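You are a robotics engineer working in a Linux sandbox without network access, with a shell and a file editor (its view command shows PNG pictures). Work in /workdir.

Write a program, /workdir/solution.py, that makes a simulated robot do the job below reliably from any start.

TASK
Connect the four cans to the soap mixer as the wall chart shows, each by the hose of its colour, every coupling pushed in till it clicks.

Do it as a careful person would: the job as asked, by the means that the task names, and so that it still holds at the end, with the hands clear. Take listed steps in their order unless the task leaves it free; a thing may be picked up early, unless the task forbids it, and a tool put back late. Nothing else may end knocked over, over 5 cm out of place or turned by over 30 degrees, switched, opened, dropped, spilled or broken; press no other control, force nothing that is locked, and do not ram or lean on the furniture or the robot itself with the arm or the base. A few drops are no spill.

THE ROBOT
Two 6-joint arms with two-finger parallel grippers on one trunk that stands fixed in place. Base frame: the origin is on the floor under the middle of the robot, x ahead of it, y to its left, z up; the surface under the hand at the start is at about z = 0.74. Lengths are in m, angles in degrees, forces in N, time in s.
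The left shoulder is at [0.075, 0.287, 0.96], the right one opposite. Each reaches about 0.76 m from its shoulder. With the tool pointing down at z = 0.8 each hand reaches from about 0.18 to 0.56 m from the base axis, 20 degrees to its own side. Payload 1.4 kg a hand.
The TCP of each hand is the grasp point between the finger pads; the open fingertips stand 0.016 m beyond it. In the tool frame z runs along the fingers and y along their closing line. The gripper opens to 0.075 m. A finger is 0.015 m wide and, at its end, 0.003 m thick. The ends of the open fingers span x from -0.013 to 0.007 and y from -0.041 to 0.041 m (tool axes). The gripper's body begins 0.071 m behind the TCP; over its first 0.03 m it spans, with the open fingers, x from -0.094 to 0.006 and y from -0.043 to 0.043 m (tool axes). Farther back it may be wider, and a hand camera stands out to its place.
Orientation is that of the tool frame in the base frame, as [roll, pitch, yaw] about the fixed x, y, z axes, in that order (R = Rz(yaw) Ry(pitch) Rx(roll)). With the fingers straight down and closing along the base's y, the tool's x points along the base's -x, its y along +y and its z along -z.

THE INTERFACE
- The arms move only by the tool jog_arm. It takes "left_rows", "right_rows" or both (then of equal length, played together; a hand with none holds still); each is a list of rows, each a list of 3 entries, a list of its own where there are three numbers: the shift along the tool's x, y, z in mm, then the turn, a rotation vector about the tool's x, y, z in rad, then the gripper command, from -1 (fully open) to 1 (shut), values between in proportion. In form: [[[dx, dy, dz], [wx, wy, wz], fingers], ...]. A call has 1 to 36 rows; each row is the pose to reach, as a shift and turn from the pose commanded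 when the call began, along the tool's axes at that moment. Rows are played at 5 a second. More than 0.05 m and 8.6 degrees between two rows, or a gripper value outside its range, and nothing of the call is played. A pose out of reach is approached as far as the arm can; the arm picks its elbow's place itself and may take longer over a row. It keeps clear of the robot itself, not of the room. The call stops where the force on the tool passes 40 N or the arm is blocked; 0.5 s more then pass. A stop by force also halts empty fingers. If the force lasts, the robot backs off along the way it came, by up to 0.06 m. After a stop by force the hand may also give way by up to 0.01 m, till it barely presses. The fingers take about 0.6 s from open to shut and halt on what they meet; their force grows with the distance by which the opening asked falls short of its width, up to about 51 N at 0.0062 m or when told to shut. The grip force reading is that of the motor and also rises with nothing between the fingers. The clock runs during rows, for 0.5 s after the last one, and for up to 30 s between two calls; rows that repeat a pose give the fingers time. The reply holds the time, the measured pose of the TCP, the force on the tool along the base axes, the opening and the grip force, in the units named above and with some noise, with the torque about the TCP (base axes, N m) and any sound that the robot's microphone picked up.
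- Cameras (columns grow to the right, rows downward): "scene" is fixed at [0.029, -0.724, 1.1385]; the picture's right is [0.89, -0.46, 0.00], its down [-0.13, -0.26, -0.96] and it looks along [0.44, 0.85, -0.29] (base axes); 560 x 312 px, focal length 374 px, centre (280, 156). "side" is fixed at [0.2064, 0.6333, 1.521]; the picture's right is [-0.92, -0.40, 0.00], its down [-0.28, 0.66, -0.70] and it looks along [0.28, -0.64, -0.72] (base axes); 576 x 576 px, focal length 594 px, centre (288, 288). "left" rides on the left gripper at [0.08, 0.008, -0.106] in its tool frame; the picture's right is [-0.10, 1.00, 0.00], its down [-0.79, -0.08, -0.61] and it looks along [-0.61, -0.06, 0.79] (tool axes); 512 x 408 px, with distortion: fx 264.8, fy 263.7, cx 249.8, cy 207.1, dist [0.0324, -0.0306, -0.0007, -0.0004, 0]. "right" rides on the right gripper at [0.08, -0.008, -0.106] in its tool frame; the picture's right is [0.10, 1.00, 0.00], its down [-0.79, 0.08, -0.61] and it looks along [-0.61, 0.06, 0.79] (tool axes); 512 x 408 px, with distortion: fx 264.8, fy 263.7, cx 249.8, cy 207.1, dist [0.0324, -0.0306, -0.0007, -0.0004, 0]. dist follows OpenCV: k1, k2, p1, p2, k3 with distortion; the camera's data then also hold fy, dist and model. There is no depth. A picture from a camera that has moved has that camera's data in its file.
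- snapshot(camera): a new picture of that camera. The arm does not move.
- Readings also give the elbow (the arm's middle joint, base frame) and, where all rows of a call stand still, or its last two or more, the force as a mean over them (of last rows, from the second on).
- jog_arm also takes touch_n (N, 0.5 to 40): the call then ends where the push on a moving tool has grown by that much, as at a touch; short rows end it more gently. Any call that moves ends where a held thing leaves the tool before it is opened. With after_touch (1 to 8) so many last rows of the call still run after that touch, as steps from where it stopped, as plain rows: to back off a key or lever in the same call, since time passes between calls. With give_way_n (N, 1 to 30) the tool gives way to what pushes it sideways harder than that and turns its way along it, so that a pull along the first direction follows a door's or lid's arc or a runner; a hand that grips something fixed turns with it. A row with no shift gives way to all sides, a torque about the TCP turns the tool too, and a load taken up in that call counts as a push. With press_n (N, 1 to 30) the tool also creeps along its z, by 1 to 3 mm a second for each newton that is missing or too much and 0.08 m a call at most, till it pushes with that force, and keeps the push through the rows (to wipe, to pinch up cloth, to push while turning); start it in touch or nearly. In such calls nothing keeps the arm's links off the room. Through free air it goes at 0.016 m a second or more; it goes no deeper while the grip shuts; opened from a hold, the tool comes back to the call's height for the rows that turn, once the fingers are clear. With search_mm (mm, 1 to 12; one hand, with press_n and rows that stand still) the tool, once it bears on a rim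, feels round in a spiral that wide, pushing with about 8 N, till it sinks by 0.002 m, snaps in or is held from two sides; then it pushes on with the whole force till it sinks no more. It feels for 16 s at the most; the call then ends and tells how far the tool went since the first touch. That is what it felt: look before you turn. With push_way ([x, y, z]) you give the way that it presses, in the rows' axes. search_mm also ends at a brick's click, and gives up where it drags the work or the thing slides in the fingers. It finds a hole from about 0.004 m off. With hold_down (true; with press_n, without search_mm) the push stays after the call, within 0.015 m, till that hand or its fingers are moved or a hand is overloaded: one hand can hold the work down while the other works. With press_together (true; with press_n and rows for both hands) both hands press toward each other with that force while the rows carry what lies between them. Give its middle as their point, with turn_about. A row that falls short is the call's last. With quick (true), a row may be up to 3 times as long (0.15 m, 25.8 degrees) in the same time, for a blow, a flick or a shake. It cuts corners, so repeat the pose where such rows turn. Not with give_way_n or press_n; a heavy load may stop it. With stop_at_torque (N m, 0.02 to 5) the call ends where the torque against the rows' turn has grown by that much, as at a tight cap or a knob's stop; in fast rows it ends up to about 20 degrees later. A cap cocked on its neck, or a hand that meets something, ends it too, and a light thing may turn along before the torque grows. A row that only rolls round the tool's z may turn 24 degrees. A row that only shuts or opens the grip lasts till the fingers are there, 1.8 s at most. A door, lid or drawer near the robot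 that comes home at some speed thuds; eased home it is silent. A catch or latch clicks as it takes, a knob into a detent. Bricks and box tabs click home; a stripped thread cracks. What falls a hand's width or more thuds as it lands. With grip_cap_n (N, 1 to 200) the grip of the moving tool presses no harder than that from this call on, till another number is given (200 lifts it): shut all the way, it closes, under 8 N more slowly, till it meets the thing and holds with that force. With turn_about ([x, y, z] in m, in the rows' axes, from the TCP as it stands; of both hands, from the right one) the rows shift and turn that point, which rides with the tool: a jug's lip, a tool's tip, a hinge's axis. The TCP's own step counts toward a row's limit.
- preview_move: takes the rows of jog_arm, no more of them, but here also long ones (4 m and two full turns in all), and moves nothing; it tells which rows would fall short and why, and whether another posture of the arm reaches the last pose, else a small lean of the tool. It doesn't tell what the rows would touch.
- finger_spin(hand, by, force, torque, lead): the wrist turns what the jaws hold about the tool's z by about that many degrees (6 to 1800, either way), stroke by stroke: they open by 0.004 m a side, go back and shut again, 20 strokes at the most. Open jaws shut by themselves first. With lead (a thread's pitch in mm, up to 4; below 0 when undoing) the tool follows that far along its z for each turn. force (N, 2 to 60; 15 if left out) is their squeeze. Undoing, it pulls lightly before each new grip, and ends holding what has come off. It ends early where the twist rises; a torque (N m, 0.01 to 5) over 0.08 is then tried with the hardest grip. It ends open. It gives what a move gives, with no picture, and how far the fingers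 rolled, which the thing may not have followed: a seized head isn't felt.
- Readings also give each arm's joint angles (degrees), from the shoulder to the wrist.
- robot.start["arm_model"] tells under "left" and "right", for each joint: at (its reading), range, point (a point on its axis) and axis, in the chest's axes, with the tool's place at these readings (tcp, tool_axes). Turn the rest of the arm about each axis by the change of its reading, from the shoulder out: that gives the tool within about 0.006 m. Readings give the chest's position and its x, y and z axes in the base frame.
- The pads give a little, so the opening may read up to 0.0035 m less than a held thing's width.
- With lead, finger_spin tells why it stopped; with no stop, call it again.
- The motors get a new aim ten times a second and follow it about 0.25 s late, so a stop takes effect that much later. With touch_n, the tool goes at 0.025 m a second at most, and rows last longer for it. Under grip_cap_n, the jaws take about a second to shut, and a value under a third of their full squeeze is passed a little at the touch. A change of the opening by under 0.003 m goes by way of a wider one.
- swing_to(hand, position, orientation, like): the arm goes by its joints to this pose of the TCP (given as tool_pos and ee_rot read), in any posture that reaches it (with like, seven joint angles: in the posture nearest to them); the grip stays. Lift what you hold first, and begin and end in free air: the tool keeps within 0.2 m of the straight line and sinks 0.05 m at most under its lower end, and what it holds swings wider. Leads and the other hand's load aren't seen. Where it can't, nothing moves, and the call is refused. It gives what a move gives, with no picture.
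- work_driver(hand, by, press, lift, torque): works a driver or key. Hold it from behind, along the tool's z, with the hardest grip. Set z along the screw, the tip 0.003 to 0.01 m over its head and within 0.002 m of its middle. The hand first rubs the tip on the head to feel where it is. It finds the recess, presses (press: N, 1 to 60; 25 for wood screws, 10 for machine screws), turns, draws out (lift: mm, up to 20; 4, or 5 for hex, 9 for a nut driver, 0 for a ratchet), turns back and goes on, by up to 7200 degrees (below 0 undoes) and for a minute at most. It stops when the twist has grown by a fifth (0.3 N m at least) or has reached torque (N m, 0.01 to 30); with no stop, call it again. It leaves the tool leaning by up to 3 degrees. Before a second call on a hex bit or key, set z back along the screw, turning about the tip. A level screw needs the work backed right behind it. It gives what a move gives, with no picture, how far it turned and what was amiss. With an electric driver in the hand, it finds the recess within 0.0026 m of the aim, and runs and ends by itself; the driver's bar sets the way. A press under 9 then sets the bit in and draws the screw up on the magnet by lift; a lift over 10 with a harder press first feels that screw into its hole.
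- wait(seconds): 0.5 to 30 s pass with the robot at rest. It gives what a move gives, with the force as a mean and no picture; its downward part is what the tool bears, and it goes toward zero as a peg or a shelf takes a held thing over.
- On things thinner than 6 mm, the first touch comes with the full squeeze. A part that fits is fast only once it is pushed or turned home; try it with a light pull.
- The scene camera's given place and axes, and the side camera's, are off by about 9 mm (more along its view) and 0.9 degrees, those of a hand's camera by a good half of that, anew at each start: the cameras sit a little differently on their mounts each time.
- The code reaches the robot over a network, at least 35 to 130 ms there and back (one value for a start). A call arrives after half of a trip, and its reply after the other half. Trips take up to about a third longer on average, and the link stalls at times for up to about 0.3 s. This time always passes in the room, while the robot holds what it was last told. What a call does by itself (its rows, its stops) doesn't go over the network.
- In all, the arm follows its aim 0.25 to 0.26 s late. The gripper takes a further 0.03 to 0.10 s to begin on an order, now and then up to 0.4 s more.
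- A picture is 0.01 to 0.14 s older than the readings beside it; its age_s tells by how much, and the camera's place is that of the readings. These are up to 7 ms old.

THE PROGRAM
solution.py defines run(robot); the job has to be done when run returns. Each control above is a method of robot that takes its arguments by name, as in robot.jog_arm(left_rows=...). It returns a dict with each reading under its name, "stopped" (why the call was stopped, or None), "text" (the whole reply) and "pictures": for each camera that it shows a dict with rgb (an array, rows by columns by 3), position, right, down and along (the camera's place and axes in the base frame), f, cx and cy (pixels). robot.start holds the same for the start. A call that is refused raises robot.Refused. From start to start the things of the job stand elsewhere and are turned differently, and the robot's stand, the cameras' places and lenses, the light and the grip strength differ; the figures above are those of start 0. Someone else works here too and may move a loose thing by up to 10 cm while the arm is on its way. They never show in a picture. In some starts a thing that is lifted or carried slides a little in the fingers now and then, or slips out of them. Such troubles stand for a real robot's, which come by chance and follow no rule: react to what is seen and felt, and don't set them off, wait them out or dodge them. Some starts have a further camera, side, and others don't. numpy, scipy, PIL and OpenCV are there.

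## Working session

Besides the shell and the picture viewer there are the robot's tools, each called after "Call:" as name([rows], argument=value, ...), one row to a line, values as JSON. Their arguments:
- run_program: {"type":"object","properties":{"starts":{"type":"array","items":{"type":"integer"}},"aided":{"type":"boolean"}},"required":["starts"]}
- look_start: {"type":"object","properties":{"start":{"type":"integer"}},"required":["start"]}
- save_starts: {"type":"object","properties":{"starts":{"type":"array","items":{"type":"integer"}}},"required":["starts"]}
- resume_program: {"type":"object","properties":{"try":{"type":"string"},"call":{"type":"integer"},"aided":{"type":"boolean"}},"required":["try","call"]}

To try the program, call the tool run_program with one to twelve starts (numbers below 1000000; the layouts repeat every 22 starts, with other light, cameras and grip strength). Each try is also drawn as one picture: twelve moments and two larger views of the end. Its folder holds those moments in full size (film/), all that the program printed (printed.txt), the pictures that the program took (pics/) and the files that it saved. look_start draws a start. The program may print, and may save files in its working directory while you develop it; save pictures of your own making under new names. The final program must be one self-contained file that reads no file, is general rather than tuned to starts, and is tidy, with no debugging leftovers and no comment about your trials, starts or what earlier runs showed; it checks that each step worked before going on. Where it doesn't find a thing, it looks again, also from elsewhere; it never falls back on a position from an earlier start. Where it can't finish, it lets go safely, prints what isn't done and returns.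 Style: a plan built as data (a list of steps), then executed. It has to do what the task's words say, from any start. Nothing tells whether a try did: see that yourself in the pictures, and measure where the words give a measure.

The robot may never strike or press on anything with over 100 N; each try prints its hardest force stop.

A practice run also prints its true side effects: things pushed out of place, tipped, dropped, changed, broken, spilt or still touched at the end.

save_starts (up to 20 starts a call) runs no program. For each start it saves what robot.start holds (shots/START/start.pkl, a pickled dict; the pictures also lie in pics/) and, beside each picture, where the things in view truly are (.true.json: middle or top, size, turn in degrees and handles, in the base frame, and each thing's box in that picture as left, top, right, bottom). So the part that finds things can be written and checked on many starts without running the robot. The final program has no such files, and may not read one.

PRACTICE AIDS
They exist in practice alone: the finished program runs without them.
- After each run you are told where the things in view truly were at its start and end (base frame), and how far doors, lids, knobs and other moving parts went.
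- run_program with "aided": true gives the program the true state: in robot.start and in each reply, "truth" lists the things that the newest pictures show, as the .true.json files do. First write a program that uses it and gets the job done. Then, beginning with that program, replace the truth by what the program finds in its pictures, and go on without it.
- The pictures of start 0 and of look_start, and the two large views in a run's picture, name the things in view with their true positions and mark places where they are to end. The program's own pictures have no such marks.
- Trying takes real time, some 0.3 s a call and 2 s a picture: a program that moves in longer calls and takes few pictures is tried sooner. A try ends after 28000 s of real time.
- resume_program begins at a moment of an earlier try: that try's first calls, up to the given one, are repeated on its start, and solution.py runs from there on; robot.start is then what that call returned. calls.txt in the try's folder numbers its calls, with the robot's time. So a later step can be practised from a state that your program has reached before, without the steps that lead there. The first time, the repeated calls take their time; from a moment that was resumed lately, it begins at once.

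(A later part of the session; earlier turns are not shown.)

```bash
cd /workdir && cat src/24_chart.py src/30_arm.py src/40_room.py src/45_push.py
```

```text
def upright(rack, x, y, z, width, height, step):
    """The points of an upright picture round (x, y, z) in the rack's frame, as seen from the front."""
    aside, above = (np.arange(size / 2, -size / 2, -step) for size in (width, height))
    return rack.point(x, y + aside[None, :], z + above[:, None])


def port_letters(views, rack):
    """The letter over each of the mixer's ports as a grey picture, from the nearest view that shows it."""
    letters = {}
    for port in MIXER_PORTS:
        points = upright(rack, 0.0, PORT_Y[port], 0.0855, 0.016, 0.028, 0.0008)
        around = upright(rack, 0.0, PORT_Y[port], 0.0855, 0.035, 0.045, 0.004)
        for view in sorted(views, key=lambda v: v.scale(rack.port(port))):
            if view.shows(around).all() and unit(rack.port(port) - view.position) @ rack.inward > 0.55:
                letters[port] = view.sample(view.smooth, points).mean(2)
    return letters


def chart_scores(view, rack, letters):
    """How much the letter that each colour's arrow points at looks like each port's letter."""
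    wall = upright(rack, WALL_X, 0.0, 0.26, 0.6, 0.3, 0.001)
    grey, scores = view.sample(view.rgb, wall).mean(2), {}
    for colour in COLOURS:
        mask = cv2.morphologyEx(np.uint8(view.sample(view.masks[colour], wall) > 0.5), cv2.MORPH_CLOSE, np.ones((1, 151)))
        count, labels, stats, _ = cv2.connectedComponentsWithStats(mask)
        for label in (k for k in range(1, count) if stats[k, cv2.CC_STAT_WIDTH] > 250):
            rows, columns = np.nonzero(labels == label)
            tip, row = columns.max(), int(rows[columns > columns.max() - 10].mean())
            box = cv2.getRectSubPix(grey, (50, 44), (tip + 39.0, row))
            for port, letter in letters.items():
                sizes = (cv2.resize(letter, None, fx=size, fy=size) for size in (0.94, 1.0, 1.06))
                scores[colour, port] = max(cv2.matchTemplate(box, one, cv2.TM_CCOEFF_NORMED).max() for one in sizes)
    return scores


def chart_ports(views, rack):
    """The mixer's port for each colour as the wall chart shows, or None where the views leave a doubt."""
    letters = port_letters(views, rack)
    readings = [chart_scores(view, rack, letters) for view in views]
    scores = np.array([[max(reading.get((colour, port), 0) for reading in readings) for port in MIXER_PORTS]
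                       for colour in COLOURS])
    note("chart", np.int32(scores * 100).tolist())  # dev
    second, best = sorted(itertools.permutations(range(4)), key=lambda order: scores[range(4), order].sum())[-2:]
    if scores[range(4), best].min() < 0.7 or scores[range(4), best].sum() < scores[range(4), second].sum() + 0.04:
        return None
    return {colour: MIXER_PORTS[k] for colour, k in zip(COLOURS, best)}

# ---------------------------------------------------------------- the arms

JOINT_PLAY = np.radians([0.15, 0.12, 0.12, 0.2, 0.2, 0.2])
JOINT_OFFSET = np.radians([0.6, 0.5, 0.6, 2.8, 2.8, 2.8])
JOINT_STIFFNESS = np.array([250, 250, 250, 22, 22, 22])
ROWS_PER_CALL, ROW_SHIFT, ROW_TURN = 26, 0.03, 6 * DEG
PALM = np.array(list(itertools.product((0.007, -0.094), (-0.045, 0.045), (-0.056, -0.1))))


def finger_points(opening):
    """The corners of both fingers in the tool frame."""
    x, z, thickness = FINGER.T
    finger = np.vstack([np.column_stack([x, opening / 2 + outer * thickness, z]) for outer in (0, 1)])
    return finger, finger * [1, -1, 1]


def hand_balls(opening):
    """The hand as balls (x, y, z, radius) in the tool frame, the fingers' corners first."""
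    body = itertools.product((0.006, -0.044, -0.094), (-0.043, 0, 0.043), (-0.071, -0.1), [0])
    motor = [(-0.044, 0, z, 0.034) for z in (-0.11, -0.14, -0.17)]
    camera = [(0.087, 0.008, -0.115, 0.019), (0.087, -0.008, -0.115, 0.019), (0.04, 0, -0.12, 0.012)]
    return np.vstack([np.pad(np.vstack(finger_points(opening)), ((0, 0), (0, 1))), list(body), motor, camera])


class Arm:
    """One arm with its gripper and camera. Its poses are true ones: the readings plus the joints' offsets."""

    def __init__(self, robot, readings, side):
        self.robot, self.readings, self.side = robot, readings, side
        self.sign = 1 if side == "left" else -1
        self.kinematics = Kinematics(robot.start, side)
        self.offsets, self.opening, self.held = np.zeros(6), FULL_OPENING, None
        camera, (position, axes) = View(robot.start["pictures"][side]), self.read_pose()
        self.mount = (camera.position - position) @ axes, axes.T @ camera.axes

    def call(self, tool, **arguments):
        reply = getattr(self.robot, tool)(**arguments)
        self.readings.update(reply)
        return reply

    def read(self, name):
        return np.array(self.readings[f"{self.side}_{name}"], float)

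    def read_pose(self):
        return self.read("tool_pos"), Rotation.from_euler("xyz", self.read("ee_rot"), degrees=True).as_matrix()

    def read_joints(self):
        """The joint readings, refined by the finer reading of the tool's pose."""
        joints, (position, axes) = np.radians(self.read("joint angles"))[Kinematics.JOINTS], self.read_pose()
        tcp, tool, points, ways = self.kinematics.chain(joints)
        jacobian = np.hstack([np.cross(ways, tcp - np.array(points)), 0.1 * np.array(ways)]).T
        miss = np.r_[position + self.kinematics.base_shift - tcp, 0.1 * rotvec(axes @ tool.T)]
        return joints + np.linalg.solve(jacobian.T @ jacobian + 1e-4 * np.eye(6), jacobian.T @ miss)

    def joints(self):
        return self.read_joints() + self.offsets

    def set_errors(self, offsets, tcp_error):
        """Sets the joints' offsets, and how far the TCP lies from its reading in the first posture."""
        model, self.offsets = self.kinematics, offsets
        model.base_shift = model.base_shift + model.tcp + tcp_error - model.forward(model.at + offsets)[0]

    def pose(self):
        return self.kinematics.forward(self.joints())

    def margin(self, joints):
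        return min(self.kinematics.margin(joints), self.kinematics.margin(joints - self.offsets))

    def balls(self, joints, opening):
        """The hand, the wrist and the forearm as centres and radii."""
        position, axes, points, ways = self.kinematics.chain(joints)
        hand, wrist = hand_balls(opening), position + axes @ self.kinematics.wrist_in_tool
        links = [wrist + reach * self.sign * ways[4] for reach in (0.04, 0.075)] + list(np.linspace(*points[2:4], 5))
        return np.vstack([position + hand[:, :3] @ axes.T, links]), np.r_[hand[:, 3], [0.038] * len(links)]

    def follow(self, path, hold=1, asked=None, **options):
        """Moves through these joint angles, with the fingers at self.opening. Returns the last reply.

        asked tells the joint angles last asked for, where a push keeps the arm away from them.
        """
        fingers = float(np.clip(1 - 2 * self.opening / FULL_OPENING, -1, 1))
        poses = [self.kinematics.forward(joints - self.offsets) for joints in path + path[-1:] * hold]
        for first in range(0, len(poses), ROWS_PER_CALL):
            position, axes = self.kinematics.forward(self.read_joints() if asked is None else asked - self.offsets)
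            rows = [[(1000 * (p - position) @ axes).tolist(), rotvec(axes.T @ r).tolist(), fingers]
                    for p, r in poses[first:first + ROWS_PER_CALL]]
            reply = self.call("jog_arm", **{f"{self.side}_rows": rows}, **options)
            if reply["stopped"]:
                break
        return reply

    def line(self, pose, step=0.02, start=None):
        """Joint angles along the straight line to that pose."""
        position, axes = start or self.pose()
        shift, turn = pose[0] - position, rotvec(pose[1] @ axes.T)
        count = 1 + int(max(np.linalg.norm(shift) / step, np.linalg.norm(turn) / ROW_TURN))
        path = [self.kinematics.inverse((position + shift * k / count, rot(turn * k / count) @ axes))
                for k in range(1, count + 1)]
        if any(joints is None for joints in path):
            raise Failed(f"a place is out of the {self.side} arm's reach")
        return path

    def sweep(self, start, end):
        """Joint angles evenly between start and end, close enough for rows."""
        poses = [self.kinematics.forward(joints) for joints in np.linspace(start, end, 7)]
        count = max(max(np.linalg.norm(b[0] - a[0]) / ROW_SHIFT, np.linalg.norm(rotvec(a[1].T @ b[1])) / ROW_TURN)
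                    for a, b in zip(poses, poses[1:]))
        return list(np.linspace(start, end, int(6 * count) + 2)[1:])

    def move(self, pose, step=0.02, **options):
        return self.follow(self.line(pose, step), **options)

    def shift(self, way, step=0.02, **options):
        position, axes = self.pose()
        return self.move((position + way, axes), step, **options)

    def settle(self, pose, tolerance, step=0.02, tries=3):
        """Moves to a pose in free air and makes up for what the soft joints fall short."""
        for _ in range(tries):
            if self.move(pose, step)["stopped"]:
                raise Failed(f"the {self.side} hand met something")
            if np.linalg.norm(self.pose()[0] - pose[0]) < tolerance:
                return

    def grip(self, opening):
        self.opening = opening
        self.follow([self.joints()], hold=3)
        return float(self.read("gripper_width"))

    def place_camera(self, view, errors):
        position, axes = self.kinematics.forward(view.joints + errors)
        view.position, view.axes = position + axes @ self.mount[0], axes @ self.mount[1]

    def look(self):
        view = View(self.call("snapshot", camera=self.side)["pictures"][self.side])
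        view.joints = self.read_joints()
        view.position, view.axes = self.mount
        for finger in finger_points(self.read("gripper_width")):
            for part in (finger[finger[:, 2] > -0.025], finger[finger[:, 2] < -0.011]):
                cv2.fillConvexPoly(view.hidden, cv2.convexHull(np.int32(np.round(view.pixel(part)))), 1)
        cv2.fillConvexPoly(view.hidden, cv2.convexHull(np.int32(view.pixel(PALM))), 1)
        self.place_camera(view, self.offsets)
        return view

    def calibrate_mount(self, views):
        """Finds where the camera sits on the gripper from the open fingertips; tells whether that worked."""
        view, (position, axes) = views[-1], self.mount
        tips = FINGERTIP + np.outer([-1, 1], [0, self.read("gripper_width") / 2 + 0.0015, 0])
        brightness = np.max([v.rgb.max(2) for v in views], 0)

        def tip_pixels(change):
            view.position, view.axes = position + change[:3], rot(change[3:]) @ axes
            return view.pixel(tips)

        seen = [find_fingertip(brightness, guess) for guess in tip_pixels(np.zeros(6))]
        if any(tip is None for tip in seen):
            return False
        spread = np.repeat([0.004, 0.006], 3)
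        scaled = solve(lambda values: (tip_pixels(values * spread) - seen).ravel() / 0.3, np.zeros(6))
        if scaled @ scaled > 28:
            return False
        self.mount = position + (scaled * spread)[:3], rot((scaled * spread)[3:]) @ axes
        return True


def port_misses(view, rack, ports):
    """How far the ports seen (index: pixel) lie from where the rack has them, in standard deviations."""
    places = np.array([rack.port(index) for index in ports])
    deviation = 0.3 + 0.0005 * view.scale(places)
    return ((view.pixel(places) - list(ports.values())) / deviation[:, None]).ravel()


def calibrate(arms, rough_place, sightings):
    """Fits the rack's place and the arms' errors to sightings (arm, view, ports). Returns the rack."""
    spread = np.concatenate([[0.03, 0.03, 0.002, 5 * DEG]] + [JOINT_OFFSET, [0.0025] * 3] * len(arms)
                            + [JOINT_PLAY] * len(sightings))

    def unpack(scaled):
        change, errors, plays = np.split(scaled * spread, [4, 4 + 9 * len(arms)])
        for arm, error in zip(arms, errors.reshape(-1, 9)):
            arm.set_errors(error[:6], error[6:])
        for (arm, view, _), play in zip(sightings, plays.reshape(-1, 6)):
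            arm.place_camera(view, arm.offsets + play)
        return Rack(rough_place + change)

    def misses(scaled):
        rack = unpack(scaled)
        return np.concatenate([port_misses(view, rack, ports) for _, view, ports in sightings])

    return unpack(solve(misses, np.zeros(len(spread))))



# ---------------------------------------------------------------- keeping clear

FAR = 9.0
# Boxes (lowest corner, highest corner) in the rack's frame.
FIXTURES = [
    ((0.0, -0.37, -FAR), (FAR, 0.37, 0.148)),  # the cans and the mixer
    ((0.02, -0.37, -FAR), (FAR, 0.37, 0.182)),  # their caps and handles
    ((-0.02, -0.385, -FAR), (FAR, 0.385, 0.02)),  # the tray
    ((WALL_X, -FAR, -FAR), (FAR, FAR, FAR)),  # the wall
    ((-FAR, 0.52, -FAR), (FAR, FAR, 0.12)),  # the workplace to the left
    ((-FAR, -FAR, -FAR), (FAR, -0.44, 0.03)),  # the workplace to the right, rising in steps
    ((-FAR, -FAR, -FAR), (FAR, -0.48, 0.07)),
    ((-0.05, -FAR, -FAR), (FAR, -0.6, 0.4)),
]
ROBOT_STAND = [((-FAR, -0.44, -FAR), (0.165, 0.44, 0.86)), ((-FAR, -0.36, -FAR), (0.11, 0.36, 0.98))]
FINGER_BALLS = 4 * len(FINGER)


def box_gaps(points, boxes):
    """Each point's distance from the nearest box, below zero inside one."""
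    low, high = np.array(boxes).transpose(1, 0, 2)
    beyond = np.maximum(low - points[:, None], points[:, None] - high)
    return (np.linalg.norm(np.maximum(beyond, 0), axis=2) + np.minimum(beyond.max(2), 0)).min(1)


class Room:
    """The rack, what is plugged into it, and the ways past them. One arm works while the other is parked."""

    def __init__(self, arms, rack):
        self.arms, self.rack = arms, rack
        self.plugged = {}
        self.parked = set()

    def clearance(self, arm, joints, opening):
        """The arm's least distance from anything hard, but for its fingers' from the bench."""
        centres, radii = arm.balls(joints, opening)
        local = self.rack.local(centres)
        couplings = [((-0.045, PORT_Y[k] - RADIUS, -FAR), (0, PORT_Y[k] + RADIUS, PORT_Z + RADIUS)) for k in self.plugged]
        gaps = np.minimum(box_gaps(local, FIXTURES + couplings), box_gaps(centres, ROBOT_STAND))
        return min((gaps - radii).min(), (local[:, 2] - radii)[FINGER_BALLS:].min())

    def reach(self, arm, pose, opening, gap, margin=5 * DEG):
        """The joint angles for a pose that keeps this gap, or None."""
        joints = arm.kinematics.inverse(pose)
        if joints is None or arm.margin(joints) < margin or self.clearance(arm, joints, opening) < gap:
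            return None
        return joints

    def route_gap(self, arm, corners):
        """The least clearance along a route, where passing low over the hoses counts as a small one."""
        path = np.vstack([np.linspace(a, b, 10)[1:] for a, b in zip(corners, corners[1:])])
        heights = [arm.kinematics.forward(joints)[0][2] for joints in [corners[0], *path]]
        dip = min(heights[0], heights[-1], BENCH_Z + 0.1) - min(heights)
        return min([self.clearance(arm, joints, arm.opening) for joints in path] + [0.035 - dip])

    def travel(self, arm, goal):
        """Moves an arm to these joint angles, by a detour if need be."""
        start = arm.joints()

        def drawn_back(joints):
            pose = arm.kinematics.forward(joints)
            ways = (up * UP - back * self.rack.inward for up, back in ((0.05, 0.05), (0.1, 0.0), (0.0, 0.08)))
            found = (self.reach(arm, shifted(pose, way), arm.opening, 0.0, DEG) for way in ways)
            return [[]] + [[corner] for corner in found if corner is not None]

        wanted = min(0.02, *(self.clearance(arm, joints, arm.opening) - 0.002 for joints in (start, goal)))
        routes = []
        for first, last in itertools.product(drawn_back(start), drawn_back(goal)):
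            corners = [start, *first, *last, goal]
            routes.append((self.route_gap(arm, corners), corners))
            if routes[-1][0] >= wanted:
                break
        gap, corners = max(routes, key=lambda route: route[0])
        note("travel", arm.side, len(corners), "gap %.3f of %.3f" % (gap, wanted), np.round(goal / DEG))  # dev
        if gap < min(wanted, 0.0):
            raise Failed(f"the {arm.side} arm finds no free way")
        self.parked.discard(arm)
        if arm.follow([joints for a, b in zip(corners, corners[1:]) for joints in arm.sweep(a, b)])["stopped"]:
            raise Failed(f"the {arm.side} arm was stopped on its way")

    def park(self, arm):
        if arm not in self.parked:
            arm.opening = FULL_OPENING
            pose = np.array([0.27, 0.47 * arm.sign, 1.03]), tool_axes(0.0, 25 * DEG)
            self.travel(arm, arm.kinematics.inverse(pose))
            self.parked.add(arm)

    def go(self, arm, goal):
        for other in self.arms:
            if other is not arm:
                self.park(other)
        self.travel(arm, goal)

    def viewpoint(self, arm, target, distance, heading, tilt, gap=0.025):
        """Joint angles from which the hand's camera sees target, as nearly as asked as may be, or None."""
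        sight = np.array([-np.sin(19 * DEG), 0, np.cos(19 * DEG)])
        changes = itertools.product(np.arange(-120, 121, 15) * DEG, np.arange(-20, 41, 10) * DEG,
                                    np.arange(-30, 31, 15) * DEG, (-0.15, 0, 0.15, 0.3))
        for turn, lean, roll, farther in sorted(changes, key=lambda change: np.abs(change) @ [0.5, 1.5, 1.5, 2]):
            axes = tool_axes(heading + turn, tilt + lean, roll)
            position = target - axes @ (distance * (1 + farther) * sight + arm.mount[0])
            joints = self.reach(arm, (position, axes), FULL_OPENING, gap) if position[2] > BENCH_Z + 0.09 else None
            if joints is not None:
                return joints
        return None

    def look_at(self, arms, target, distance, heading, tilt, gap=0.025):
        """A view of target by the first of these arms that can take one, or None."""
        for arm in arms:
            joints = self.viewpoint(arm, target, distance, heading, tilt, gap)
            if joints is not None:
                arm.opening = FULL_OPENING
                self.go(arm, joints)
                return arm.look()
        return None


# ---------------------------------------------------------------- feeling for a port

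class Probe:
    """Leads a held coupling's nipple over the rack's face and into a port. Places are in the rack's frame.

    The soft joints are asked to go beyond their place by just so much that the nipple pushes straight ahead.
    """

    def __init__(self, arm, rack):
        self.arm, self.rack = arm, rack
        self.axes, self.asked = arm.pose()[1], arm.joints()
        self.clicked = False

    def place(self):
        return self.rack.local(self.arm.held.carried_to(self.arm.pose()).along(NIPPLE_END))

    def lead(self, place, push, rows=2):
        """Takes the nipple to that place, pushing inward with that force (N); returns where it got to."""
        arm, tip = self.arm, self.rack.point(*place)
        joints = arm.kinematics.inverse((tip - self.axes @ arm.held.along(NIPPLE_END), self.axes))
        if joints is None:
            raise Failed(f"the port is out of the {arm.side} arm's reach")
        _, _, points, ways = arm.kinematics.chain(joints)
        joints = joints + np.cross(ways, tip - np.array(points)) @ (push * self.rack.inward) / JOINT_STIFFNESS
        reply = arm.follow(list(np.linspace(self.asked, joints, rows + 1)[1:]), hold=0, asked=self.asked)
        self.asked = arm.joints() if reply["stopped"] else joints
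        self.clicked |= "snap" in str(reply.get("heard"))
        return self.place()
```

```bash
cd /workdir && cat src/50_job.py src/60_run.py build.py dev/lib.py dev/ed.py dev/n.sh
```

```text
# ---------------------------------------------------------------- the job

PLUG_TILT, PLUG_PITCH = 45 * DEG, 2 * DEG
GRASP_OPENING = 0.03
HOVER = 0.06
ATTEMPTS = 10
# Views of the rack for the left arm (mirrored for the right): target (x, y, z), distance, heading, tilt.
SURVEY = (((WALL_X, 0.0, 0.24), 0.5, -15, 55), ((0.0, 0.15, PORT_Z), 0.44, -10, 32), ((0.0, 0.25, PORT_Z), 0.38, 0, 12),
          ((0.0, 0.19, PORT_Z), 0.3, -25, 48), ((0.0, 0.2, PORT_Z), 0.3, 25, 48), ((0.0, 0.03, PORT_Z), 0.26, 0, 52))
# Where to aim beside and above a port, try by try.
AIMS = ((0.0, 0.001), (0.0, 0.005), (0.0, -0.003), (0.004, 0.002), (-0.004, 0.002))


@dataclass
class Grasp:
    arm: Arm
    held: Coupling
    roll: float

    def pose(self, coupling, height=0.0):
        up = coupling.frame() @ [0, -np.sin(self.roll), np.cos(self.roll)]
        return pose_for(self.held, coupling.moved(height * up), self.roll)


class Job:
    """The steps of the job and what they have found out."""

    def __init__(self, robot):
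        readings = dict(robot.start)
        self.robot = robot
        self.arms = [Arm(robot, readings, side) for side in ("left", "right")]
        self.first_views = [View(picture) for picture in robot.start["pictures"].values()]
        place, self.can_colours = guess_rack(self.first_views)
        self.room = Room(self.arms, Rack(place))
        self.rack_views, self.chart, self.order = [], None, list(COLOURS)
        self.bench_views = []

    @property
    def rack(self):
        return self.room.rack

    def nearest_arms(self, point):
        """Both arms, the one that is better placed for that point first."""
        return sorted(self.arms, key=lambda arm: np.linalg.norm(point - arm.kinematics.point[0])
                      + 0.12 * (arm in self.room.parked))

    # ---- finding the rack

    def find_rack(self):
        """Measures the rack's place and the arms' errors from views of the ports."""
        for arm in self.arms:
            self.room.park(arm)
        rough, self.can_colours = guess_rack(self.first_views + [arm.look() for arm in self.arms])
        self.room.rack, sightings = Rack(rough), []
        note("rough", rough, self.can_colours)  # dev
        for arm in self.nearest_arms(self.rack.origin):
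            views, mounted = [], False
            for (x, y, z), distance, heading, tilt in SURVEY:
                view = self.room.look_at([arm], self.rack.point(x, y * arm.sign, z), distance,
                                         self.rack.heading + heading * arm.sign * DEG, tilt * DEG, gap=0.045)
                if view:
                    views.append(view)
                    mounted = mounted or len(views) > 1 and arm.calibrate_mount(views)
                    sightings += self.sight_ports(arm, view, np.array(rough), sightings)
            note("mounted", mounted, arm.offsets / DEG, self.rack.origin, self.rack.heading / DEG)  # dev
            self.rack_views += views
        if len({port for _, _, ports in sightings for port in ports}) < len(PORT_Y) - 1:
            raise Failed("the ports of the cans and the mixer were not found")

    def sight_ports(self, arm, view, rough, sightings):
        """Finds the ports in a view, first the cans' and then all, and calibrates anew with them."""
        ports = {}
        for indices, reach in ((CAN_PORTS, 0.08), (range(len(PORT_Y)), 0.02)):
            arm.place_camera(view, arm.offsets)
            if ports or reach > 0.02 or any(other is arm for other, _, _ in sightings):
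                found = {k: find_port(view, self.rack, k, reach, self.can_colours.get(k)) for k in indices}
                ports.update({k: pixel for k, pixel in found.items() if pixel is not None})
            if ports:
                self.room.rack = calibrate(self.arms, rough, sightings + [(arm, view, ports)])
        note("ports", sorted(ports))  # dev
        return [(arm, view, ports)] if ports else []

    def read_chart(self):
        self.chart = chart_ports(self.rack_views, self.rack)
        for arm, turn in itertools.product(self.arms, (0, 20 * DEG)):
            if not self.chart:
                for target, distance in (((WALL_X, -0.05, 0.25), 0.42), ((0.0, 0.0, 0.085), 0.28)):
                    view = self.room.look_at([arm], self.rack.point(*target), distance,
                                             self.rack.heading - arm.sign * turn, 50 * DEG)
                    self.rack_views += [view] if view else []
                self.chart = chart_ports(self.rack_views, self.rack)
        if not self.chart:
            raise Failed("the wall chart could not be read")

    # ---- finding couplings

    def view_bench(self, target, distance, heading, tilt, arms=None):
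        view = self.room.look_at(arms or self.nearest_arms(target), target, distance, heading, tilt)
        self.bench_views += [view] if view else []
        return view

    def loose_couplings(self, view, colour):
        """The couplings of that colour in a view that are not plugged in."""
        seats = [self.rack.seat(port).centre for port, plugged in self.room.plugged.items() if plugged == colour]

        def possible(point):
            x, y, _ = self.rack.local(point)
            return -0.4 < x < 0.0 and abs(y) < 0.55 and all(
                np.linalg.norm(view.pixel(point) - view.pixel(seat)) > 0.015 * view.scale(seat) for seat in seats)

        return find_couplings(view, colour, possible) if view else []

    def order_hoses(self):
        """Puts the hoses nearest the rack first, since plugged ones would bar the way to them."""
        views = [self.view_bench(self.rack.point(-0.15, y, 0), 0.38, self.rack.heading, 0.0) for y in (-0.22, 0.22)]
        depths = {colour: [-self.rack.local(found.centre)[0] for view in views for found in self.loose_couplings(view, colour)]
                  for colour in COLOURS}
        note("depths", {c: np.round(d, 2) for c, d in depths.items()})  # dev
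        self.order = sorted(COLOURS, key=lambda colour: np.mean(depths[colour] or [0.2]))

    def sightings_of(self, colour, side):
        """Looks over the bench from ever more places, and yields what looks like the hose's end on that side."""
        plugged = [port for port, other in self.room.plugged.items() if other == colour]
        expected = PORT_Y[plugged[0]] + 0.35 * side if plugged else 0.25 * side
        places = sorted((-0.3, -0.1, 0.1, 0.3), key=lambda y: abs(y - expected))
        looks = [(-0.15, np.clip(expected, -0.25, 0.25), 0.38, 0, 0)]
        looks += [(x, y, 0.28, turn, tilt) for turn, tilt in ((0, 0), (45, 25)) for y in places for x in (-0.09, -0.23)]
        for x, y, distance, turn, tilt in looks:
            heading = self.rack.heading - np.sign(y) * turn * DEG
            view = self.view_bench(self.rack.point(x, y, 0), distance, heading, tilt * DEG)
            found = self.loose_couplings(view, colour)[:2]
            if not plugged:
                outward = side * self.rack.axes[:, 1]
                found = [c for c in found if len(found) > 1 or c.axis @ outward > -0.3]
                found = sorted(found, key=lambda c: -c.along(0.1) @ outward)[:1]
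            yield from found

    def locate(self, colour, port, side, hint):
        """The loose coupling for that port, measured from close by."""
        for guess in itertools.chain([hint] if hint else [], self.sightings_of(colour, side)):
            grasp = self.choose_grasp(guess, colour, port)
            arms = sorted(self.nearest_arms(guess.centre), key=lambda arm: not grasp or arm is not grasp.arm)
            heading = heading_of(-grasp.pose(guess)[1][:, 0]) if grasp else self.rack.heading
            view = self.view_bench(guess.centre, 0.21, heading, 5 * DEG, arms)
            for found in sorted(self.loose_couplings(view, colour), key=lambda c: np.linalg.norm(c.centre - guess.centre)):
                coupling, quality = fit_coupling(view, colour, found, (0.006, 0.006, 0.006, 0.2, 0.15), 0.004)
                check("located", coupling, colour, "q %.2f" % quality)  # dev
                if quality > 0.4 and np.linalg.norm(coupling.centre - guess.centre) < 0.15:
                    lying = abs(coupling.axis[2]) < 0.09
                    return Coupling(coupling.centre, level(heading_of(coupling.axis))) if lying else coupling
        raise Failed(f"no loose {colour} coupling was found")

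    def clutter(self, colour, coupling, along, across):
        """The share of a patch round a coupling that other hoses cover, by the newest view of it."""
        x, y = np.meshgrid(np.arange(*along, 0.003), np.arange(-across, across, 0.003))
        points = coupling.centre + np.dstack([x, y]) @ coupling.frame()[:, :2].T
        for view in self.bench_views[:-5:-1]:
            if view.shows(points).all():
                return view.sample(view.other_hoses(colour), points).mean()
        return 0.1

    # ---- choosing how to take it

    def plug_goals(self, port):
        """A coupling at the place where the hand takes aim, and home in the port."""
        seat = self.rack.seat(port)
        seat.axis = unit(seat.axis + PLUG_PITCH * UP)
        return seat.moved(self.rack.axes @ [-0.09, 0.0, 0.035]), seat

    def plug_roll(self, arm, held, port):
        """The least roll of the hand at which it can plug in what it holds, or None."""
        standoff, seat = self.plug_goals(port)
        for roll in sorted(np.arange(-90, 91, 15) * DEG, key=abs):
            if all(self.room.reach(arm, pose_for(held, goal, roll), 2 * RADIUS, gap) is not None
                   for goal, gap in ((seat, 0.0), (standoff, 0.02))):
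                return roll
        return None

    def can_take(self, grasp, coupling, margin=5 * DEG):
        return all(self.room.reach(grasp.arm, grasp.pose(coupling, height), GRASP_OPENING, 0.004, margin) is not None
                   for height in (0.0, HOVER))

    def plug_grasps(self, port):
        """The grasps with which a coupling can go straight into that port."""
        grasps = [Grasp(arm, hold_of(PLUG_TILT, roll), roll)
                  for roll in (0.0, 8 * DEG, -8 * DEG) for arm in self.nearest_arms(self.rack.port(port))]
        return [grasp for grasp in grasps if self.plug_roll(grasp.arm, grasp.held, port) is not None]

    def choose_grasp(self, coupling, colour, port, direct=True):
        """A grasp to plug it in with, else one to lay it elsewhere with, else None."""
        direct = direct and abs(coupling.axis[2]) < 0.1 and self.clutter(colour, coupling, (-0.03, 0.01), 0.018) < 0.1
        ways = itertools.product(np.arange(-15, 61, 15) * DEG, np.arange(-32, 33, 8) * DEG, (1, -1))
        ways = sorted(ways, key=lambda way: abs(way[0]) + 3 * abs(way[1]) - 0.1 * way[2])
        others = (Grasp(arm, hold_of(*way, ahead=0.008), way[1]) for way in ways for arm in self.nearest_arms(coupling.centre))
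        grasps = itertools.chain(self.plug_grasps(port) if direct else [], others)
        return next((grasp for grasp in grasps if self.can_take(grasp, coupling)), None)

    def choose_spot(self, arm, colour, port, coupling):
        """Where and how to lay a held coupling so that it can be taken for that port, or at least is nearer to it."""
        grasps, heading, spots = self.plug_grasps(port), heading_of(coupling.axis), []
        for x, y, turn in itertools.product(np.arange(-0.24, -0.09, 0.02), np.arange(-0.34, 0.35, 0.02), range(-90, 91, 30)):
            spot = Coupling(self.rack.point(x, y, RADIUS), level(self.rack.heading + turn * DEG))
            way = spot.centre - coupling.centre
            if np.linalg.norm(way) < 0.2:
                cost = 4 * np.linalg.norm(way) - 2 * way @ coupling.axis + 0.4 * abs(wrap(heading_of(spot.axis) - heading))
                cost += 2 * np.linalg.norm(spot.centre - self.plug_goals(port)[0].centre) + 0.2 * abs(turn) * DEG
                spots.append((cost + 8 * self.clutter(colour, spot, (-0.06, 0.035), 0.028), spot))
        fallback = None
        for _, spot in sorted(spots, key=lambda entry: entry[0]):
            if self.can_take(Grasp(arm, arm.held, 0.0), spot):
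                sprung = Coupling(spot.centre, unit(spot.axis + 0.4 * coupling.axis * [1, 1, 0]))
                if any(grasp.roll == 0 and self.can_take(grasp, spot, 10 * DEG) and self.can_take(grasp, sprung, 10 * DEG)
                       for grasp in grasps):
                    return spot
                fallback = fallback or spot
        if not fallback:
            raise Failed(f"there is no place to lay the {colour} coupling")
        return fallback

    # ---- handling it

    def pick(self, grasp, coupling, colour):
        arm = grasp.arm
        arm.opening = GRASP_OPENING
        self.room.go(arm, arm.kinematics.inverse(grasp.pose(coupling, HOVER)))
        for height, reach in ((0.045, 0.006), (0.02, 0.004)):
            arm.settle(grasp.pose(coupling, height), 0.003)
            seen, quality = fit_coupling(arm.look(), colour, coupling, (0.0015, 0.003, 0.002, 0.04, 0.005), reach)
            check("hover", seen, colour, "q %.2f" % quality)  # dev
            if quality > 0.4:
                coupling = seen
        arm.settle(grasp.pose(coupling, 0.018), 0.0015)
        arm.settle(grasp.pose(coupling), 0.001, step=0.005, tries=2)
        width = arm.grip(0.0)
        held = coupling.seen_from(arm.pose())
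        arm.held = Coupling(held.centre * [1, 0, 1], unit(held.axis * [1, 0, 1]))
        note("gripped", width, "off plan", (held.centre - grasp.held.centre) @ grasp.held.frame(-UP) * 1000)  # dev
        if width < 0.012:
            raise Failed(f"the fingers missed the {colour} coupling")
        arm.settle(grasp.pose(coupling, HOVER), 0.02, step=0.012)
        self.check_hold(arm, colour)

    def check_hold(self, arm, colour):
        """Measures how the coupling sits in the fingers."""
        view, pose = arm.look(), arm.pose()
        seen, quality = fit_coupling(view, colour, arm.held.carried_to(pose), (0.002, 0.0005, 0.002, 0.01, 0.02), 0.004,
                                     -pose[1][:, 2])
        check("kept", arm.held.carried_to(pose), colour)  # dev
        check("in hand", seen, colour, "q %.2f" % quality, "change", (seen.seen_from(pose).centre - arm.held.centre) @ arm.held.frame(-UP) * 1000)  # dev
        if arm.read("gripper_width") < 0.012:
            raise Failed(f"the {colour} coupling slipped out of the fingers")
        if quality > 0.45:
            held = seen.seen_from(pose)
            arm.held = Coupling(held.centre, unit(held.axis * [1, 0, 1]))
        return view

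    def lay(self, arm, spot):
        grasp = Grasp(arm, arm.held, 0.0)
        self.room.travel(arm, arm.kinematics.inverse(grasp.pose(spot, HOVER)))
        arm.settle(grasp.pose(spot, 0.015), 0.004)
        arm.move(grasp.pose(spot, -0.001), step=0.005)
        self.release(arm, HOVER * UP)

    def release(self, arm, way):
        arm.grip(GRASP_OPENING)
        arm.held = None
        arm.shift(way, step=0.012)

    def find_mouth(self, arm, colour, port, roll):
        """Looks at the held coupling and the port; returns how far the port lies from where it was expected."""
        standoff = self.plug_goals(port)[0]
        for aside in (0.025, -0.025, 0.0):
            pose = pose_for(arm.held, standoff.moved(aside * arm.sign * self.rack.axes[:, 1]), roll)
            joints = self.room.reach(arm, pose, 2 * RADIUS, 0.01, 2 * DEG)
            if joints is not None:
                self.room.travel(arm, joints)
                view = self.check_hold(arm, colour)
                pixel = find_port(view, self.rack, port, 0.015, self.can_colours.get(port))
                if pixel is not None:
                    return view.on_plane(pixel, self.rack.origin, self.rack.inward) - self.rack.port(port)
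        return np.zeros(3)

    def plug(self, arm, colour, port, roll):
        """Pushes the held coupling into a port till it clicks, and lets go."""
        inward, seat = self.rack.inward, self.plug_goals(port)[1]
        for aside, above in AIMS:
            offset = self.find_mouth(arm, colour, port, roll)
            note("mouth", offset @ self.rack.axes * 1000)  # dev
            mouth = self.rack.port(port) + offset + self.rack.axes @ [0, aside, above]
            touching = pose_for(arm.held, seat.moved(mouth - seat.along(NIPPLE_END)), roll)
            arm.settle(shifted(touching, -0.02 * inward), 0.004)
            arm.settle(shifted(touching, -0.007 * inward), 0.0012, step=0.005)
            peek(arm, colour, port, "before")  # dev
            reply = arm.follow([arm.joints()], hold=3, press_n=18, search_mm=5, push_way=(inward @ arm.pose()[1]).tolist())
            peek(arm, colour, port, "after")  # dev
            if "snap" in str(reply.get("heard")):
                self.room.plugged[port] = colour
                self.release(arm, 0.035 * rot(roll * inward) @ UP - 0.02 * inward)
                return
            arm.shift(-0.03 * inward, step=0.005)
        raise Failed(f"the {colour} coupling did not click")

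    def put_down(self):
        """Lowers what a hand still holds to the bench and lets go of it."""
        for arm in self.arms:
            if arm.held:
                if arm.read("gripper_width") > 0.002:
                    x, _, z = self.rack.local(arm.pose()[0])
                    if z > 0.03:
                        arm.shift(min(-0.1 - x, 0) * self.rack.inward)
                        arm.shift((0.022 - z) * UP, touch_n=8)
                self.release(arm, 0.05 * UP)

    def connect(self, colour, port, side):
        """Plugs the hose's end on that side (1 left, -1 right) into a port."""
        hint, trouble = None, "it could not be taken in a way that fits the port"
        for _ in range(ATTEMPTS):
            try:
                coupling = hint = self.locate(colour, port, side, hint)
                grasp = self.choose_grasp(coupling, colour, port)
                if not grasp:
                    raise Failed(f"the {colour} coupling is out of reach")
                note("GRASP", colour, port, grasp.arm.side, "tilt %.0f way %d roll %.0f" % (np.arcsin(grasp.held.axis[2] * -np.sign(grasp.held.axis[0])) / DEG, -np.sign(grasp.held.axis[0]), grasp.roll / DEG), self.rack.local(coupling.centre), "%.0f" % (wrap(heading_of(coupling.axis) - self.rack.heading) / DEG))  # dev
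                self.pick(grasp, coupling, colour)
                roll = self.plug_roll(grasp.arm, grasp.arm.held, port)
                if roll is not None and grasp.arm.read("gripper_width") < 0.018:
                    return self.plug(grasp.arm, colour, port, roll)
                hint = self.choose_spot(grasp.arm, colour, port, coupling)
                note("LAY", self.rack.local(hint.centre), "%.0f" % (wrap(heading_of(hint.axis) - self.rack.heading) / DEG))  # dev
                self.lay(grasp.arm, hint)
            except Failed as failure:
                note("TROUBLE", failure)  # dev
                trouble = failure
                self.put_down()
        raise Failed(trouble)

    def clear_hands(self):
        self.put_down()
        for arm in self.arms:
            self.room.park(arm)


# ---------------------------------------------------------------- the plan

def hose_steps(job):
    steps = []
    for colour in job.order:
        can = next(port for port, can_colour in job.can_colours.items() if can_colour == colour)
        side = np.sign(PORT_Y[can])
        steps += [(f"plug the {colour} hose into its can", Job.connect, (colour, can, side)),
                  (f"plug the {colour} hose into the mixer", Job.connect, (colour, job.chart[colour], -side))]
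    return steps


def execute(job, plan):
    """Carries out the steps (what, action, arguments); tells whether all of them worked."""
    done = True
    for what, action, arguments in plan:
        note("STEP", what)  # dev
        try:
            action(job, *arguments)
        except (Failed, job.robot.Refused) as failure:
            print(f"Not done: {what} ({failure}).")
            done = False
    return done


def run(robot):
    job = Job(robot)
    preparation = [("find the cans and the mixer", Job.find_rack, ()),
                   ("read the wall chart", Job.read_chart, ()),
                   ("look at the hoses", Job.order_hoses, ())]
    if all(execute(job, [step]) for step in preparation):
        execute(job, hose_steps(job))
    execute(job, [("take the hands away", Job.clear_hands, ())])
import glob,sys,re
text='\n'.join(open(f).read().strip('\n')+'\n\n' for f in sorted(glob.glob('/workdir/src/[0-8]*.py'))).rstrip('\n')+'\n'
if 'final' in sys.argv: text=''.join(l for l in text.splitlines(True) if not l.rstrip().endswith('# dev'))
else: text+=open('/workdir/dev/lib.py').read()
compile(text,'solution.py','exec'); open('/workdir/solution.py','w').write(text); print(len(text.splitlines()),'lines')


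import pickle, time, traceback, copy
_LOG=[]; _R=[None]
def note(*a): _LOG.append(' '.join(str(x) for x in a))
np.set_printoptions(precision=3,suppress=True,linewidth=200)
OFF={'soap base can':.315,'water can':.185,'soap mixer':0,'colour can':-.185,'scent can':-.315}
def things(o):
    t=o.get('truth') or []; return t['things'] if isinstance(t,dict) else t
def true_rack(T):
    for t in T:
        if t['name'] in OFF:
            h=np.radians(t['yaw']+90); n=level(h); l=np.cross(UP,n)
            c=np.array(t['centre'])-OFF[t['name']]*l-0.0425*n; return Rack([c[0],c[1],.74,h])
def true_all(T,colour):
    H=[t for t in T if t['name']==colour+' hose']; out=[]
    for t in T:
        if t['name']==colour+' coupling':
            c=np.array(t['centre']); p=t['tilt']-90; d=level(np.radians(t['yaw']+90))
            out.append((Coupling(c,d),p))
    return out
def true_near(colour,p,way=None):
    C=true_all(things(_R[0].now),colour)
    if not C: return None,0
    t,pitch=min(C,key=lambda c:np.linalg.norm(c[0].centre-p))
    if way is not None and t.axis@way<0: t.axis=-t.axis
    return t,pitch
def check(what,c,colour,*more):
    t,p=true_near(colour,c.centre,c.axis)
    _R[0].extra.append((what,len(_R[0].log)-1,colour,c.centre,c.axis,_R[0].cam,' '.join(map(str,more))))
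    note('    ',what,*(['err',np.round((c.centre-t.centre)@t.frame()*1000,1),'dh %.1f'%(wrap(heading_of(c.axis)-heading_of(t.axis))/DEG)] if t else []),'pitch %.1f/%d'%(np.arcsin(c.axis[2])/DEG,p),*more)
def peek(arm,colour,port,what):
    if not things(_R[0].start): return
    arm.look(); rack=true_rack(things(_R[0].now)) or true_rack(things(_R[0].start)); c=arm.held.carried_to(arm.pose()); check(what,c,colour)
    if rack is None: return
    t,p=true_near(colour,rack.port(port),rack.inward)
    if t: t.axis=unit(t.axis+UP*np.tan(p*DEG)); note('     PEEK',what,'tip',np.round((t.along(NIPPLE_END)-rack.port(port))@rack.axes*1000,1),'hd %.0f pitch %d'%(wrap(heading_of(t.axis)-rack.heading)/DEG,p))
class Rec:
    def __init__(s, robot):
        s.r=robot; s.log=[('start',{},robot.start)]; s.start=robot.start; s.Refused=robot.Refused; s.now=dict(robot.start); s.extra=[]; s.cam=None; _R[0]=s
    def __getattr__(s,n):
        f=getattr(s.r,n)
        def g(**kw):
            if len(s.log)>LIMIT: raise RuntimeError('call limit')
            out=f(**kw); s.log.append((n,kw,out)); s.now.update(out)
            h='left' if 'left_rows' in kw else 'right'
            if n=='jog_arm':
                rows=kw[h+'_rows']
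                note('  #%d'%(len(s.log)-1),h[0],len(rows),np.round(rows[-1][0],1),{k:v for k,v in kw.items() if 'rows' not in k and k!='push_way'} or '','t',out.get('t'),out[h+'_tool_pos'],'F',out[h+'_wrist_force'],'w',out[h+'_gripper_width'],('STOP '+out['stopped'].split(';')[0]) if out.get('stopped') else '',{k:v for k,v in out.items() if k not in s.start and k not in('stopped','text','taken','truth') and 'allow' not in k and 'stopped' not in k and 'mean' not in k} or '')
            else: note('  #%d'%(len(s.log)-1),n,*[v for k,v in kw.items() if 'rows' not in k])
            return out
        return g
    def dump(s):
        pickle.dump(s.log,open('log.pkl','wb')); pickle.dump(s.extra,open('extra.pkl','wb')); open('notes.txt','w').write('\n'.join(_LOG)+'\n')
_look=Arm.look
def _look2(self):
    v=_look(self)
    if _R[0]: _R[0].cam=(v.position,v.axes); _R[0].extra.append(('cam',len(_R[0].log)-1,v.position,v.axes,np.packbits(v.hidden)))
    return v
Arm.look=_look2
LIMIT=900
_run=run
def run(robot):
    r=Rec(robot)
    try: _run(r)
    except Exception: note(traceback.format_exc()); print(traceback.format_exc()[-500:])
    finally:
        r.dump(); print('calls',len(r.log),'snaps',sum('snap' in str(o.get('heard')) for _,_,o in r.log),'troubles',sum(l.startswith('TROUBLE') for l in _LOG),'lays',sum(l.startswith('LAY') for l in _LOG),'cpu %.0f'%time.process_time())
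import glob
def sub(a,b,f=None):
    F=[x for x in sorted(glob.glob('/workdir/src/*.py')) if a in open(x).read()] if f is None else [f]
    assert len(F)==1,(F,a); s=open(F[0]).read(); assert s.count(a)==1,(s.count(a),a); open(F[0],'w').write(s.replace(a,b))
def swap(start,end,new):
    """replace from start marker up to (not including) end marker"""
    F=[x for x in sorted(glob.glob('/workdir/src/*.py')) if start in open(x).read()]
    assert len(F)==1,(F,start); s=open(F[0]).read(); assert s.count(start)==1,start; i=s.index(start); j=s.index(end,i+len(start)) if end else len(s)
    open(F[0],'w').write(s[:i]+new+s[j:])
#!/bin/bash
# n.sh run start : condensed notes
awk '/^  #/{n=$1; if ($0 ~ /STOP|heard|reach/) print; next} /^travel/{next} {print n, $0}' /workdir/runs/$(printf %03d $1)_start$2/notes.txt | sed 's/  */ /g' | cut -c1-${3:-230}
```

View /workdir/runs/007_start1/film.png

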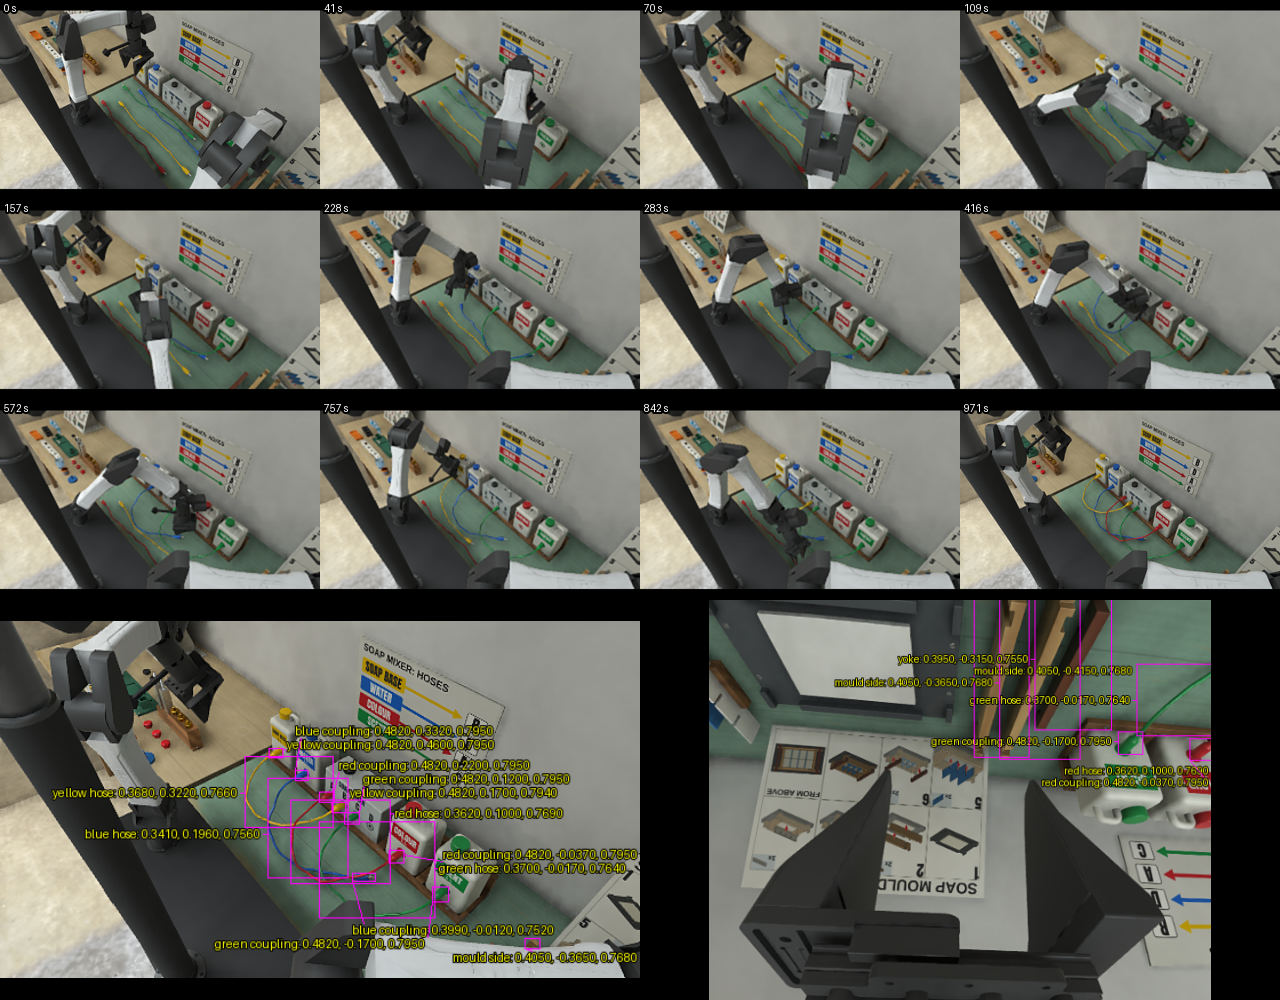

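```bash
cd /workdir && cat dev/e4.py dev/mkexp.py dev/t_plan.py dev/show.py dev/common.py; ls dev runs
```

```text
def _run(r):
    r.now.update({k:v for k,v in ST.items() if k not in r.now}); r.start=ST; rd=dict(ST); a=Arm(r,rd,'left'); a.opening=0; a.call('wait',seconds=.5); a.look()
    rack=true_rack(things(ST)); port=rack.port(0); K=a.kinematics; n=rack.inward; a.held=hold_of(PLUG_TILT)
    def tip():
        t,p=true_near('yellow',port,n); t.axis=unit(t.axis+UP*np.tan(p*DEG)); return (t.along(NIPPLE_END)-port),p
    R0=a.pose()[1]
    def aim(x,y,z):
        for i in range(4):
            d=np.array([x,y,z])/1000-tip()[0]
            if i and np.linalg.norm(d[1:])<.0011: break
            a.move((a.pose()[0]+d,R0),.005)
    for y,z,f,last in ((2,-2,3,1),):
        aim(-5,y,z); P=Probe(a,rack); p0=P.place(); off=p0-tip()[0]
        def say(w,c): note(w,'meas',np.round((P.place()-off)*1000,1),'true',np.round(tip()[0]*1000),tip()[1],a.read('wrist_force'),P.clicked or '')
        p=P.lead(p0,6,4); say('touch',p0); x=p[0]; zz=p[2]; prev=None
        for k in range(14):
            c=np.array([x,p0[1]+.012*(-1)**k,zz-.0008*k]); p=P.lead(c,f,6); say('  sweep',c)
            if prev is not None and abs(p[1]-prev[1])<.009: break
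            prev=p
        hole=(p+prev)/2; push=f
        for d,push in ((5,5),(9,10),(12,14),(13,17),(14,20),(15,23),(15.5,26),(16,29)):
            c=np.array([x+d/1000,hole[1],hole[2]]); p=P.lead(c,push); say('  push %d'%push,c)
            if P.clicked: break
        if not P.clicked: P.lead(np.r_[p0[0]-.003,hole[1:]],0,4)
    for push in (0,-3,-6,-9,-12,-16,-20,-25,-30):
        c=np.r_[p[0],hole[1:]]; p=P.lead(c,push); say('pull %d'%push,c); note([t['centre'] for t in things(r.now) if t['name']=='soap base can'])
        if tip()[0][0]<0.004: break
# mkexp.py run start expfile
import sys,pickle,base64,subprocess,numpy as np
subprocess.run(['python3','/workdir/build.py'])
L=pickle.load(open(f'/workdir/runs/{int(sys.argv[1]):03d}_start{sys.argv[2]}/log.pkl','rb')); st=dict(L[0][2])
st['pictures']={k:{**{a:(b.tolist() if hasattr(b,'tolist') else b) for a,b in p.items() if a!='rgb'},'rgb':np.zeros((4,4,3)).tolist()} for k,p in st['pictures'].items()}
open('/workdir/solution.py','a').write('\nimport base64\nST=pickle.loads(base64.b64decode(%r))\n'%base64.b64encode(pickle.dumps(st))+open(sys.argv[3]).read())
from t_find import *
for s in [int(a) for a in sys.argv[1:]] or [s for s in range(22) if s!=18]:
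    st=load(s); T=truth(s); rack=true_rack(T); cs=true_couplings(T); t=time.time()
    job=Job.__new__(Job); R=Start(st); job.arms=[Arm(R,dict(st),h) for h in('left','right')]; job.room=Room(job.arms,rack); job.bench_views=[]
    out=[''.join('+' if job.room.viewpoint(a,rack.point(x,y*a.sign,z),d,rack.heading+h*a.sign*DEG,tl*DEG,.045) is not None else '-' for (x,y,z),d,h,tl in SURVEY) for a in job.arms]
    out+=[' '.join('.' if r is None else '%d'%round(r/DEG) for r in [job.plug_roll(a,hold_of(PLUG_TILT),p) for p in range(8)]) for a in job.arms]
    for col,ports in dict(yellow=(0,3),blue=(1,5),red=(2,6),green=(4,7)).items():
        for c,p in zip(sorted(cs[col],key=lambda c:-rack.local(c.centre)[1]),ports):
            g=job.choose_grasp(c,col,p) ; job.clutter=lambda *a:0; g=job.choose_grasp(c,col,p)
            out.append(col[0]+':'+('NONE' if not g else '%s%d%s/%d'%(g.arm.side[0],round(np.arcsin(g.held.axis[2]*-np.sign(g.held.axis[0]))/DEG),'f' if g.held.axis[0]>0 else '',round(g.roll/DEG))))
    print(s,' | '.join(out),'%.1f'%(time.time()-t))
# show.py run start  ids... [-c crop] [-n cols] [-p plain]
from t_find import *
def load_run(run,s):
    d=f'/workdir/runs/{run:03d}_start{s}/'; return pickle.load(open(d+'log.pkl','rb')),pickle.load(open(d+'extra.pkl','rb'))
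def view_of(L,X,i):
    v=View(next(iter(L[i][2]['pictures'].values())))
    for e in X:
        if e[0]=='cam' and e[1]==i: v.position,v.axes=e[2],e[3]; v.hidden=np.unpackbits(e[4]).reshape(v.hidden.shape)
    return v
def bright(im,g=.65): return np.uint8(255*(im/255.)**g)
if __name__=='__main__':
    A=sys.argv[1:]; cr='-c' in A; plain='-p' in A; n=next((int(a[2:]) for a in A if a.startswith('-n')),6 if cr else 3); A=[a for a in A if a[0]!='-']
    run=int(A[0]); ims=[]
    for a in A[1:]:
        if a.endswith(':'): s=int(a[:-1]); L,X=load_run(run,s); continue
        ids=[int(a)] if '-' not in a else [i for i in range(int(a.split('-')[0]),min(len(L),int(a.split('-')[1])+1)) if L[i][0]=='snapshot']
        for i in ids:
            v=view_of(L,X,i); cs=[Coupling(e[3],e[4]) for e in X if e[0] not in('cam','kept') and e[1]==i]
            if cr:
                if not cs: continue
                v.rgb=np.float32(bright(v.rgb)); im=crop(v,cs[0],[] if plain else cs,k=3,h=45)
            else: im=draw(v,[] if plain else cs); im=im[::-1,::-1].copy() if L[i][1]['camera'] in('left','right') else im
            ims.append(label(im,f'{s}:{i}'))
    save('a.png',grid(ims,n))
import pickle, json, glob, numpy as np, cv2
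def load(s): return pickle.load(open(f'/workdir/shots/{s}/start.pkl','rb'))
def truth(s):
    out={}
    for f in glob.glob(f'/workdir/shots/{s}/pics/*.true.json'):
        for t in json.load(open(f))['things']:
            out[(t['name'],tuple(t.get('centre',t.get('top',[0]))))]=t
    return list(out.values())
def save(name,img): cv2.imwrite('/workdir/view/'+name,np.ascontiguousarray(img[:,:,::-1]) if img.ndim==3 else img)
def grid(ims,n):
    h=max(i.shape[0] for i in ims); w=max(i.shape[1] for i in ims)
    r=(len(ims)+n-1)//n
    o=np.zeros((r*h,n*w,3),np.uint8)
    for k,i in enumerate(ims):
        if i.ndim==2: i=np.dstack([i]*3)
        o[k//n*h:k//n*h+i.shape[0],k%n*w:k%n*w+i.shape[1]]=i
    return o
def up(i,k): return cv2.resize(i,None,fx=k,fy=k,interpolation=cv2.INTER_CUBIC)
def log(run): return pickle.load(open(glob.glob(f'/workdir/runs/{run:03d}_*/log.pkl')[0],'rb'))
def pics(L): return {i:next(iter(o['pictures'].values())) for i,(n,kw,o) in enumerate(L) if n=='snapshot'}
def label(i,t):
    i=i.copy(); cv2.putText(i,str(t),(4,18),0,0.6,(255,0,255),2); return i
np.set_printoptions(precision=4,suppress=True,linewidth=200)
def log(run,s='*'): return pickle.load(open(glob.glob(f'/workdir/runs/{run:03d}_start{s}/log.pkl')[0],'rb'))
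dev:
ba.py
ba2.py
ba3.py
ba4.pkl
cam.py
col.py
common.py
e1.py
e2.py
e3.py
e4.py
ed.py
err.pkl
g1.py
kin.py
lay.py
lib.py
lib0.py
mkexp.py
n.sh
obs4.pkl
off.py
r2.py
reach.py
show.py
src_old
t5.py
t_ba.py
t_ba2.py
t_ba3.py
t_ba4.py
t_ba5.py
t_ba6.py
t_cal.py
t_chart.py
t_find.py
t_fit.py
t_fit2.py
t_guess.py
t_k.py
t_plan.py
t_wall.py

runs:
003_start0
004_start0
004_start1
004_start11
004_start3
004_start4
004_start5
005_start0
006_start0
007_start0
007_start1
008_start0
009_start0
010_start0
011_start0
```

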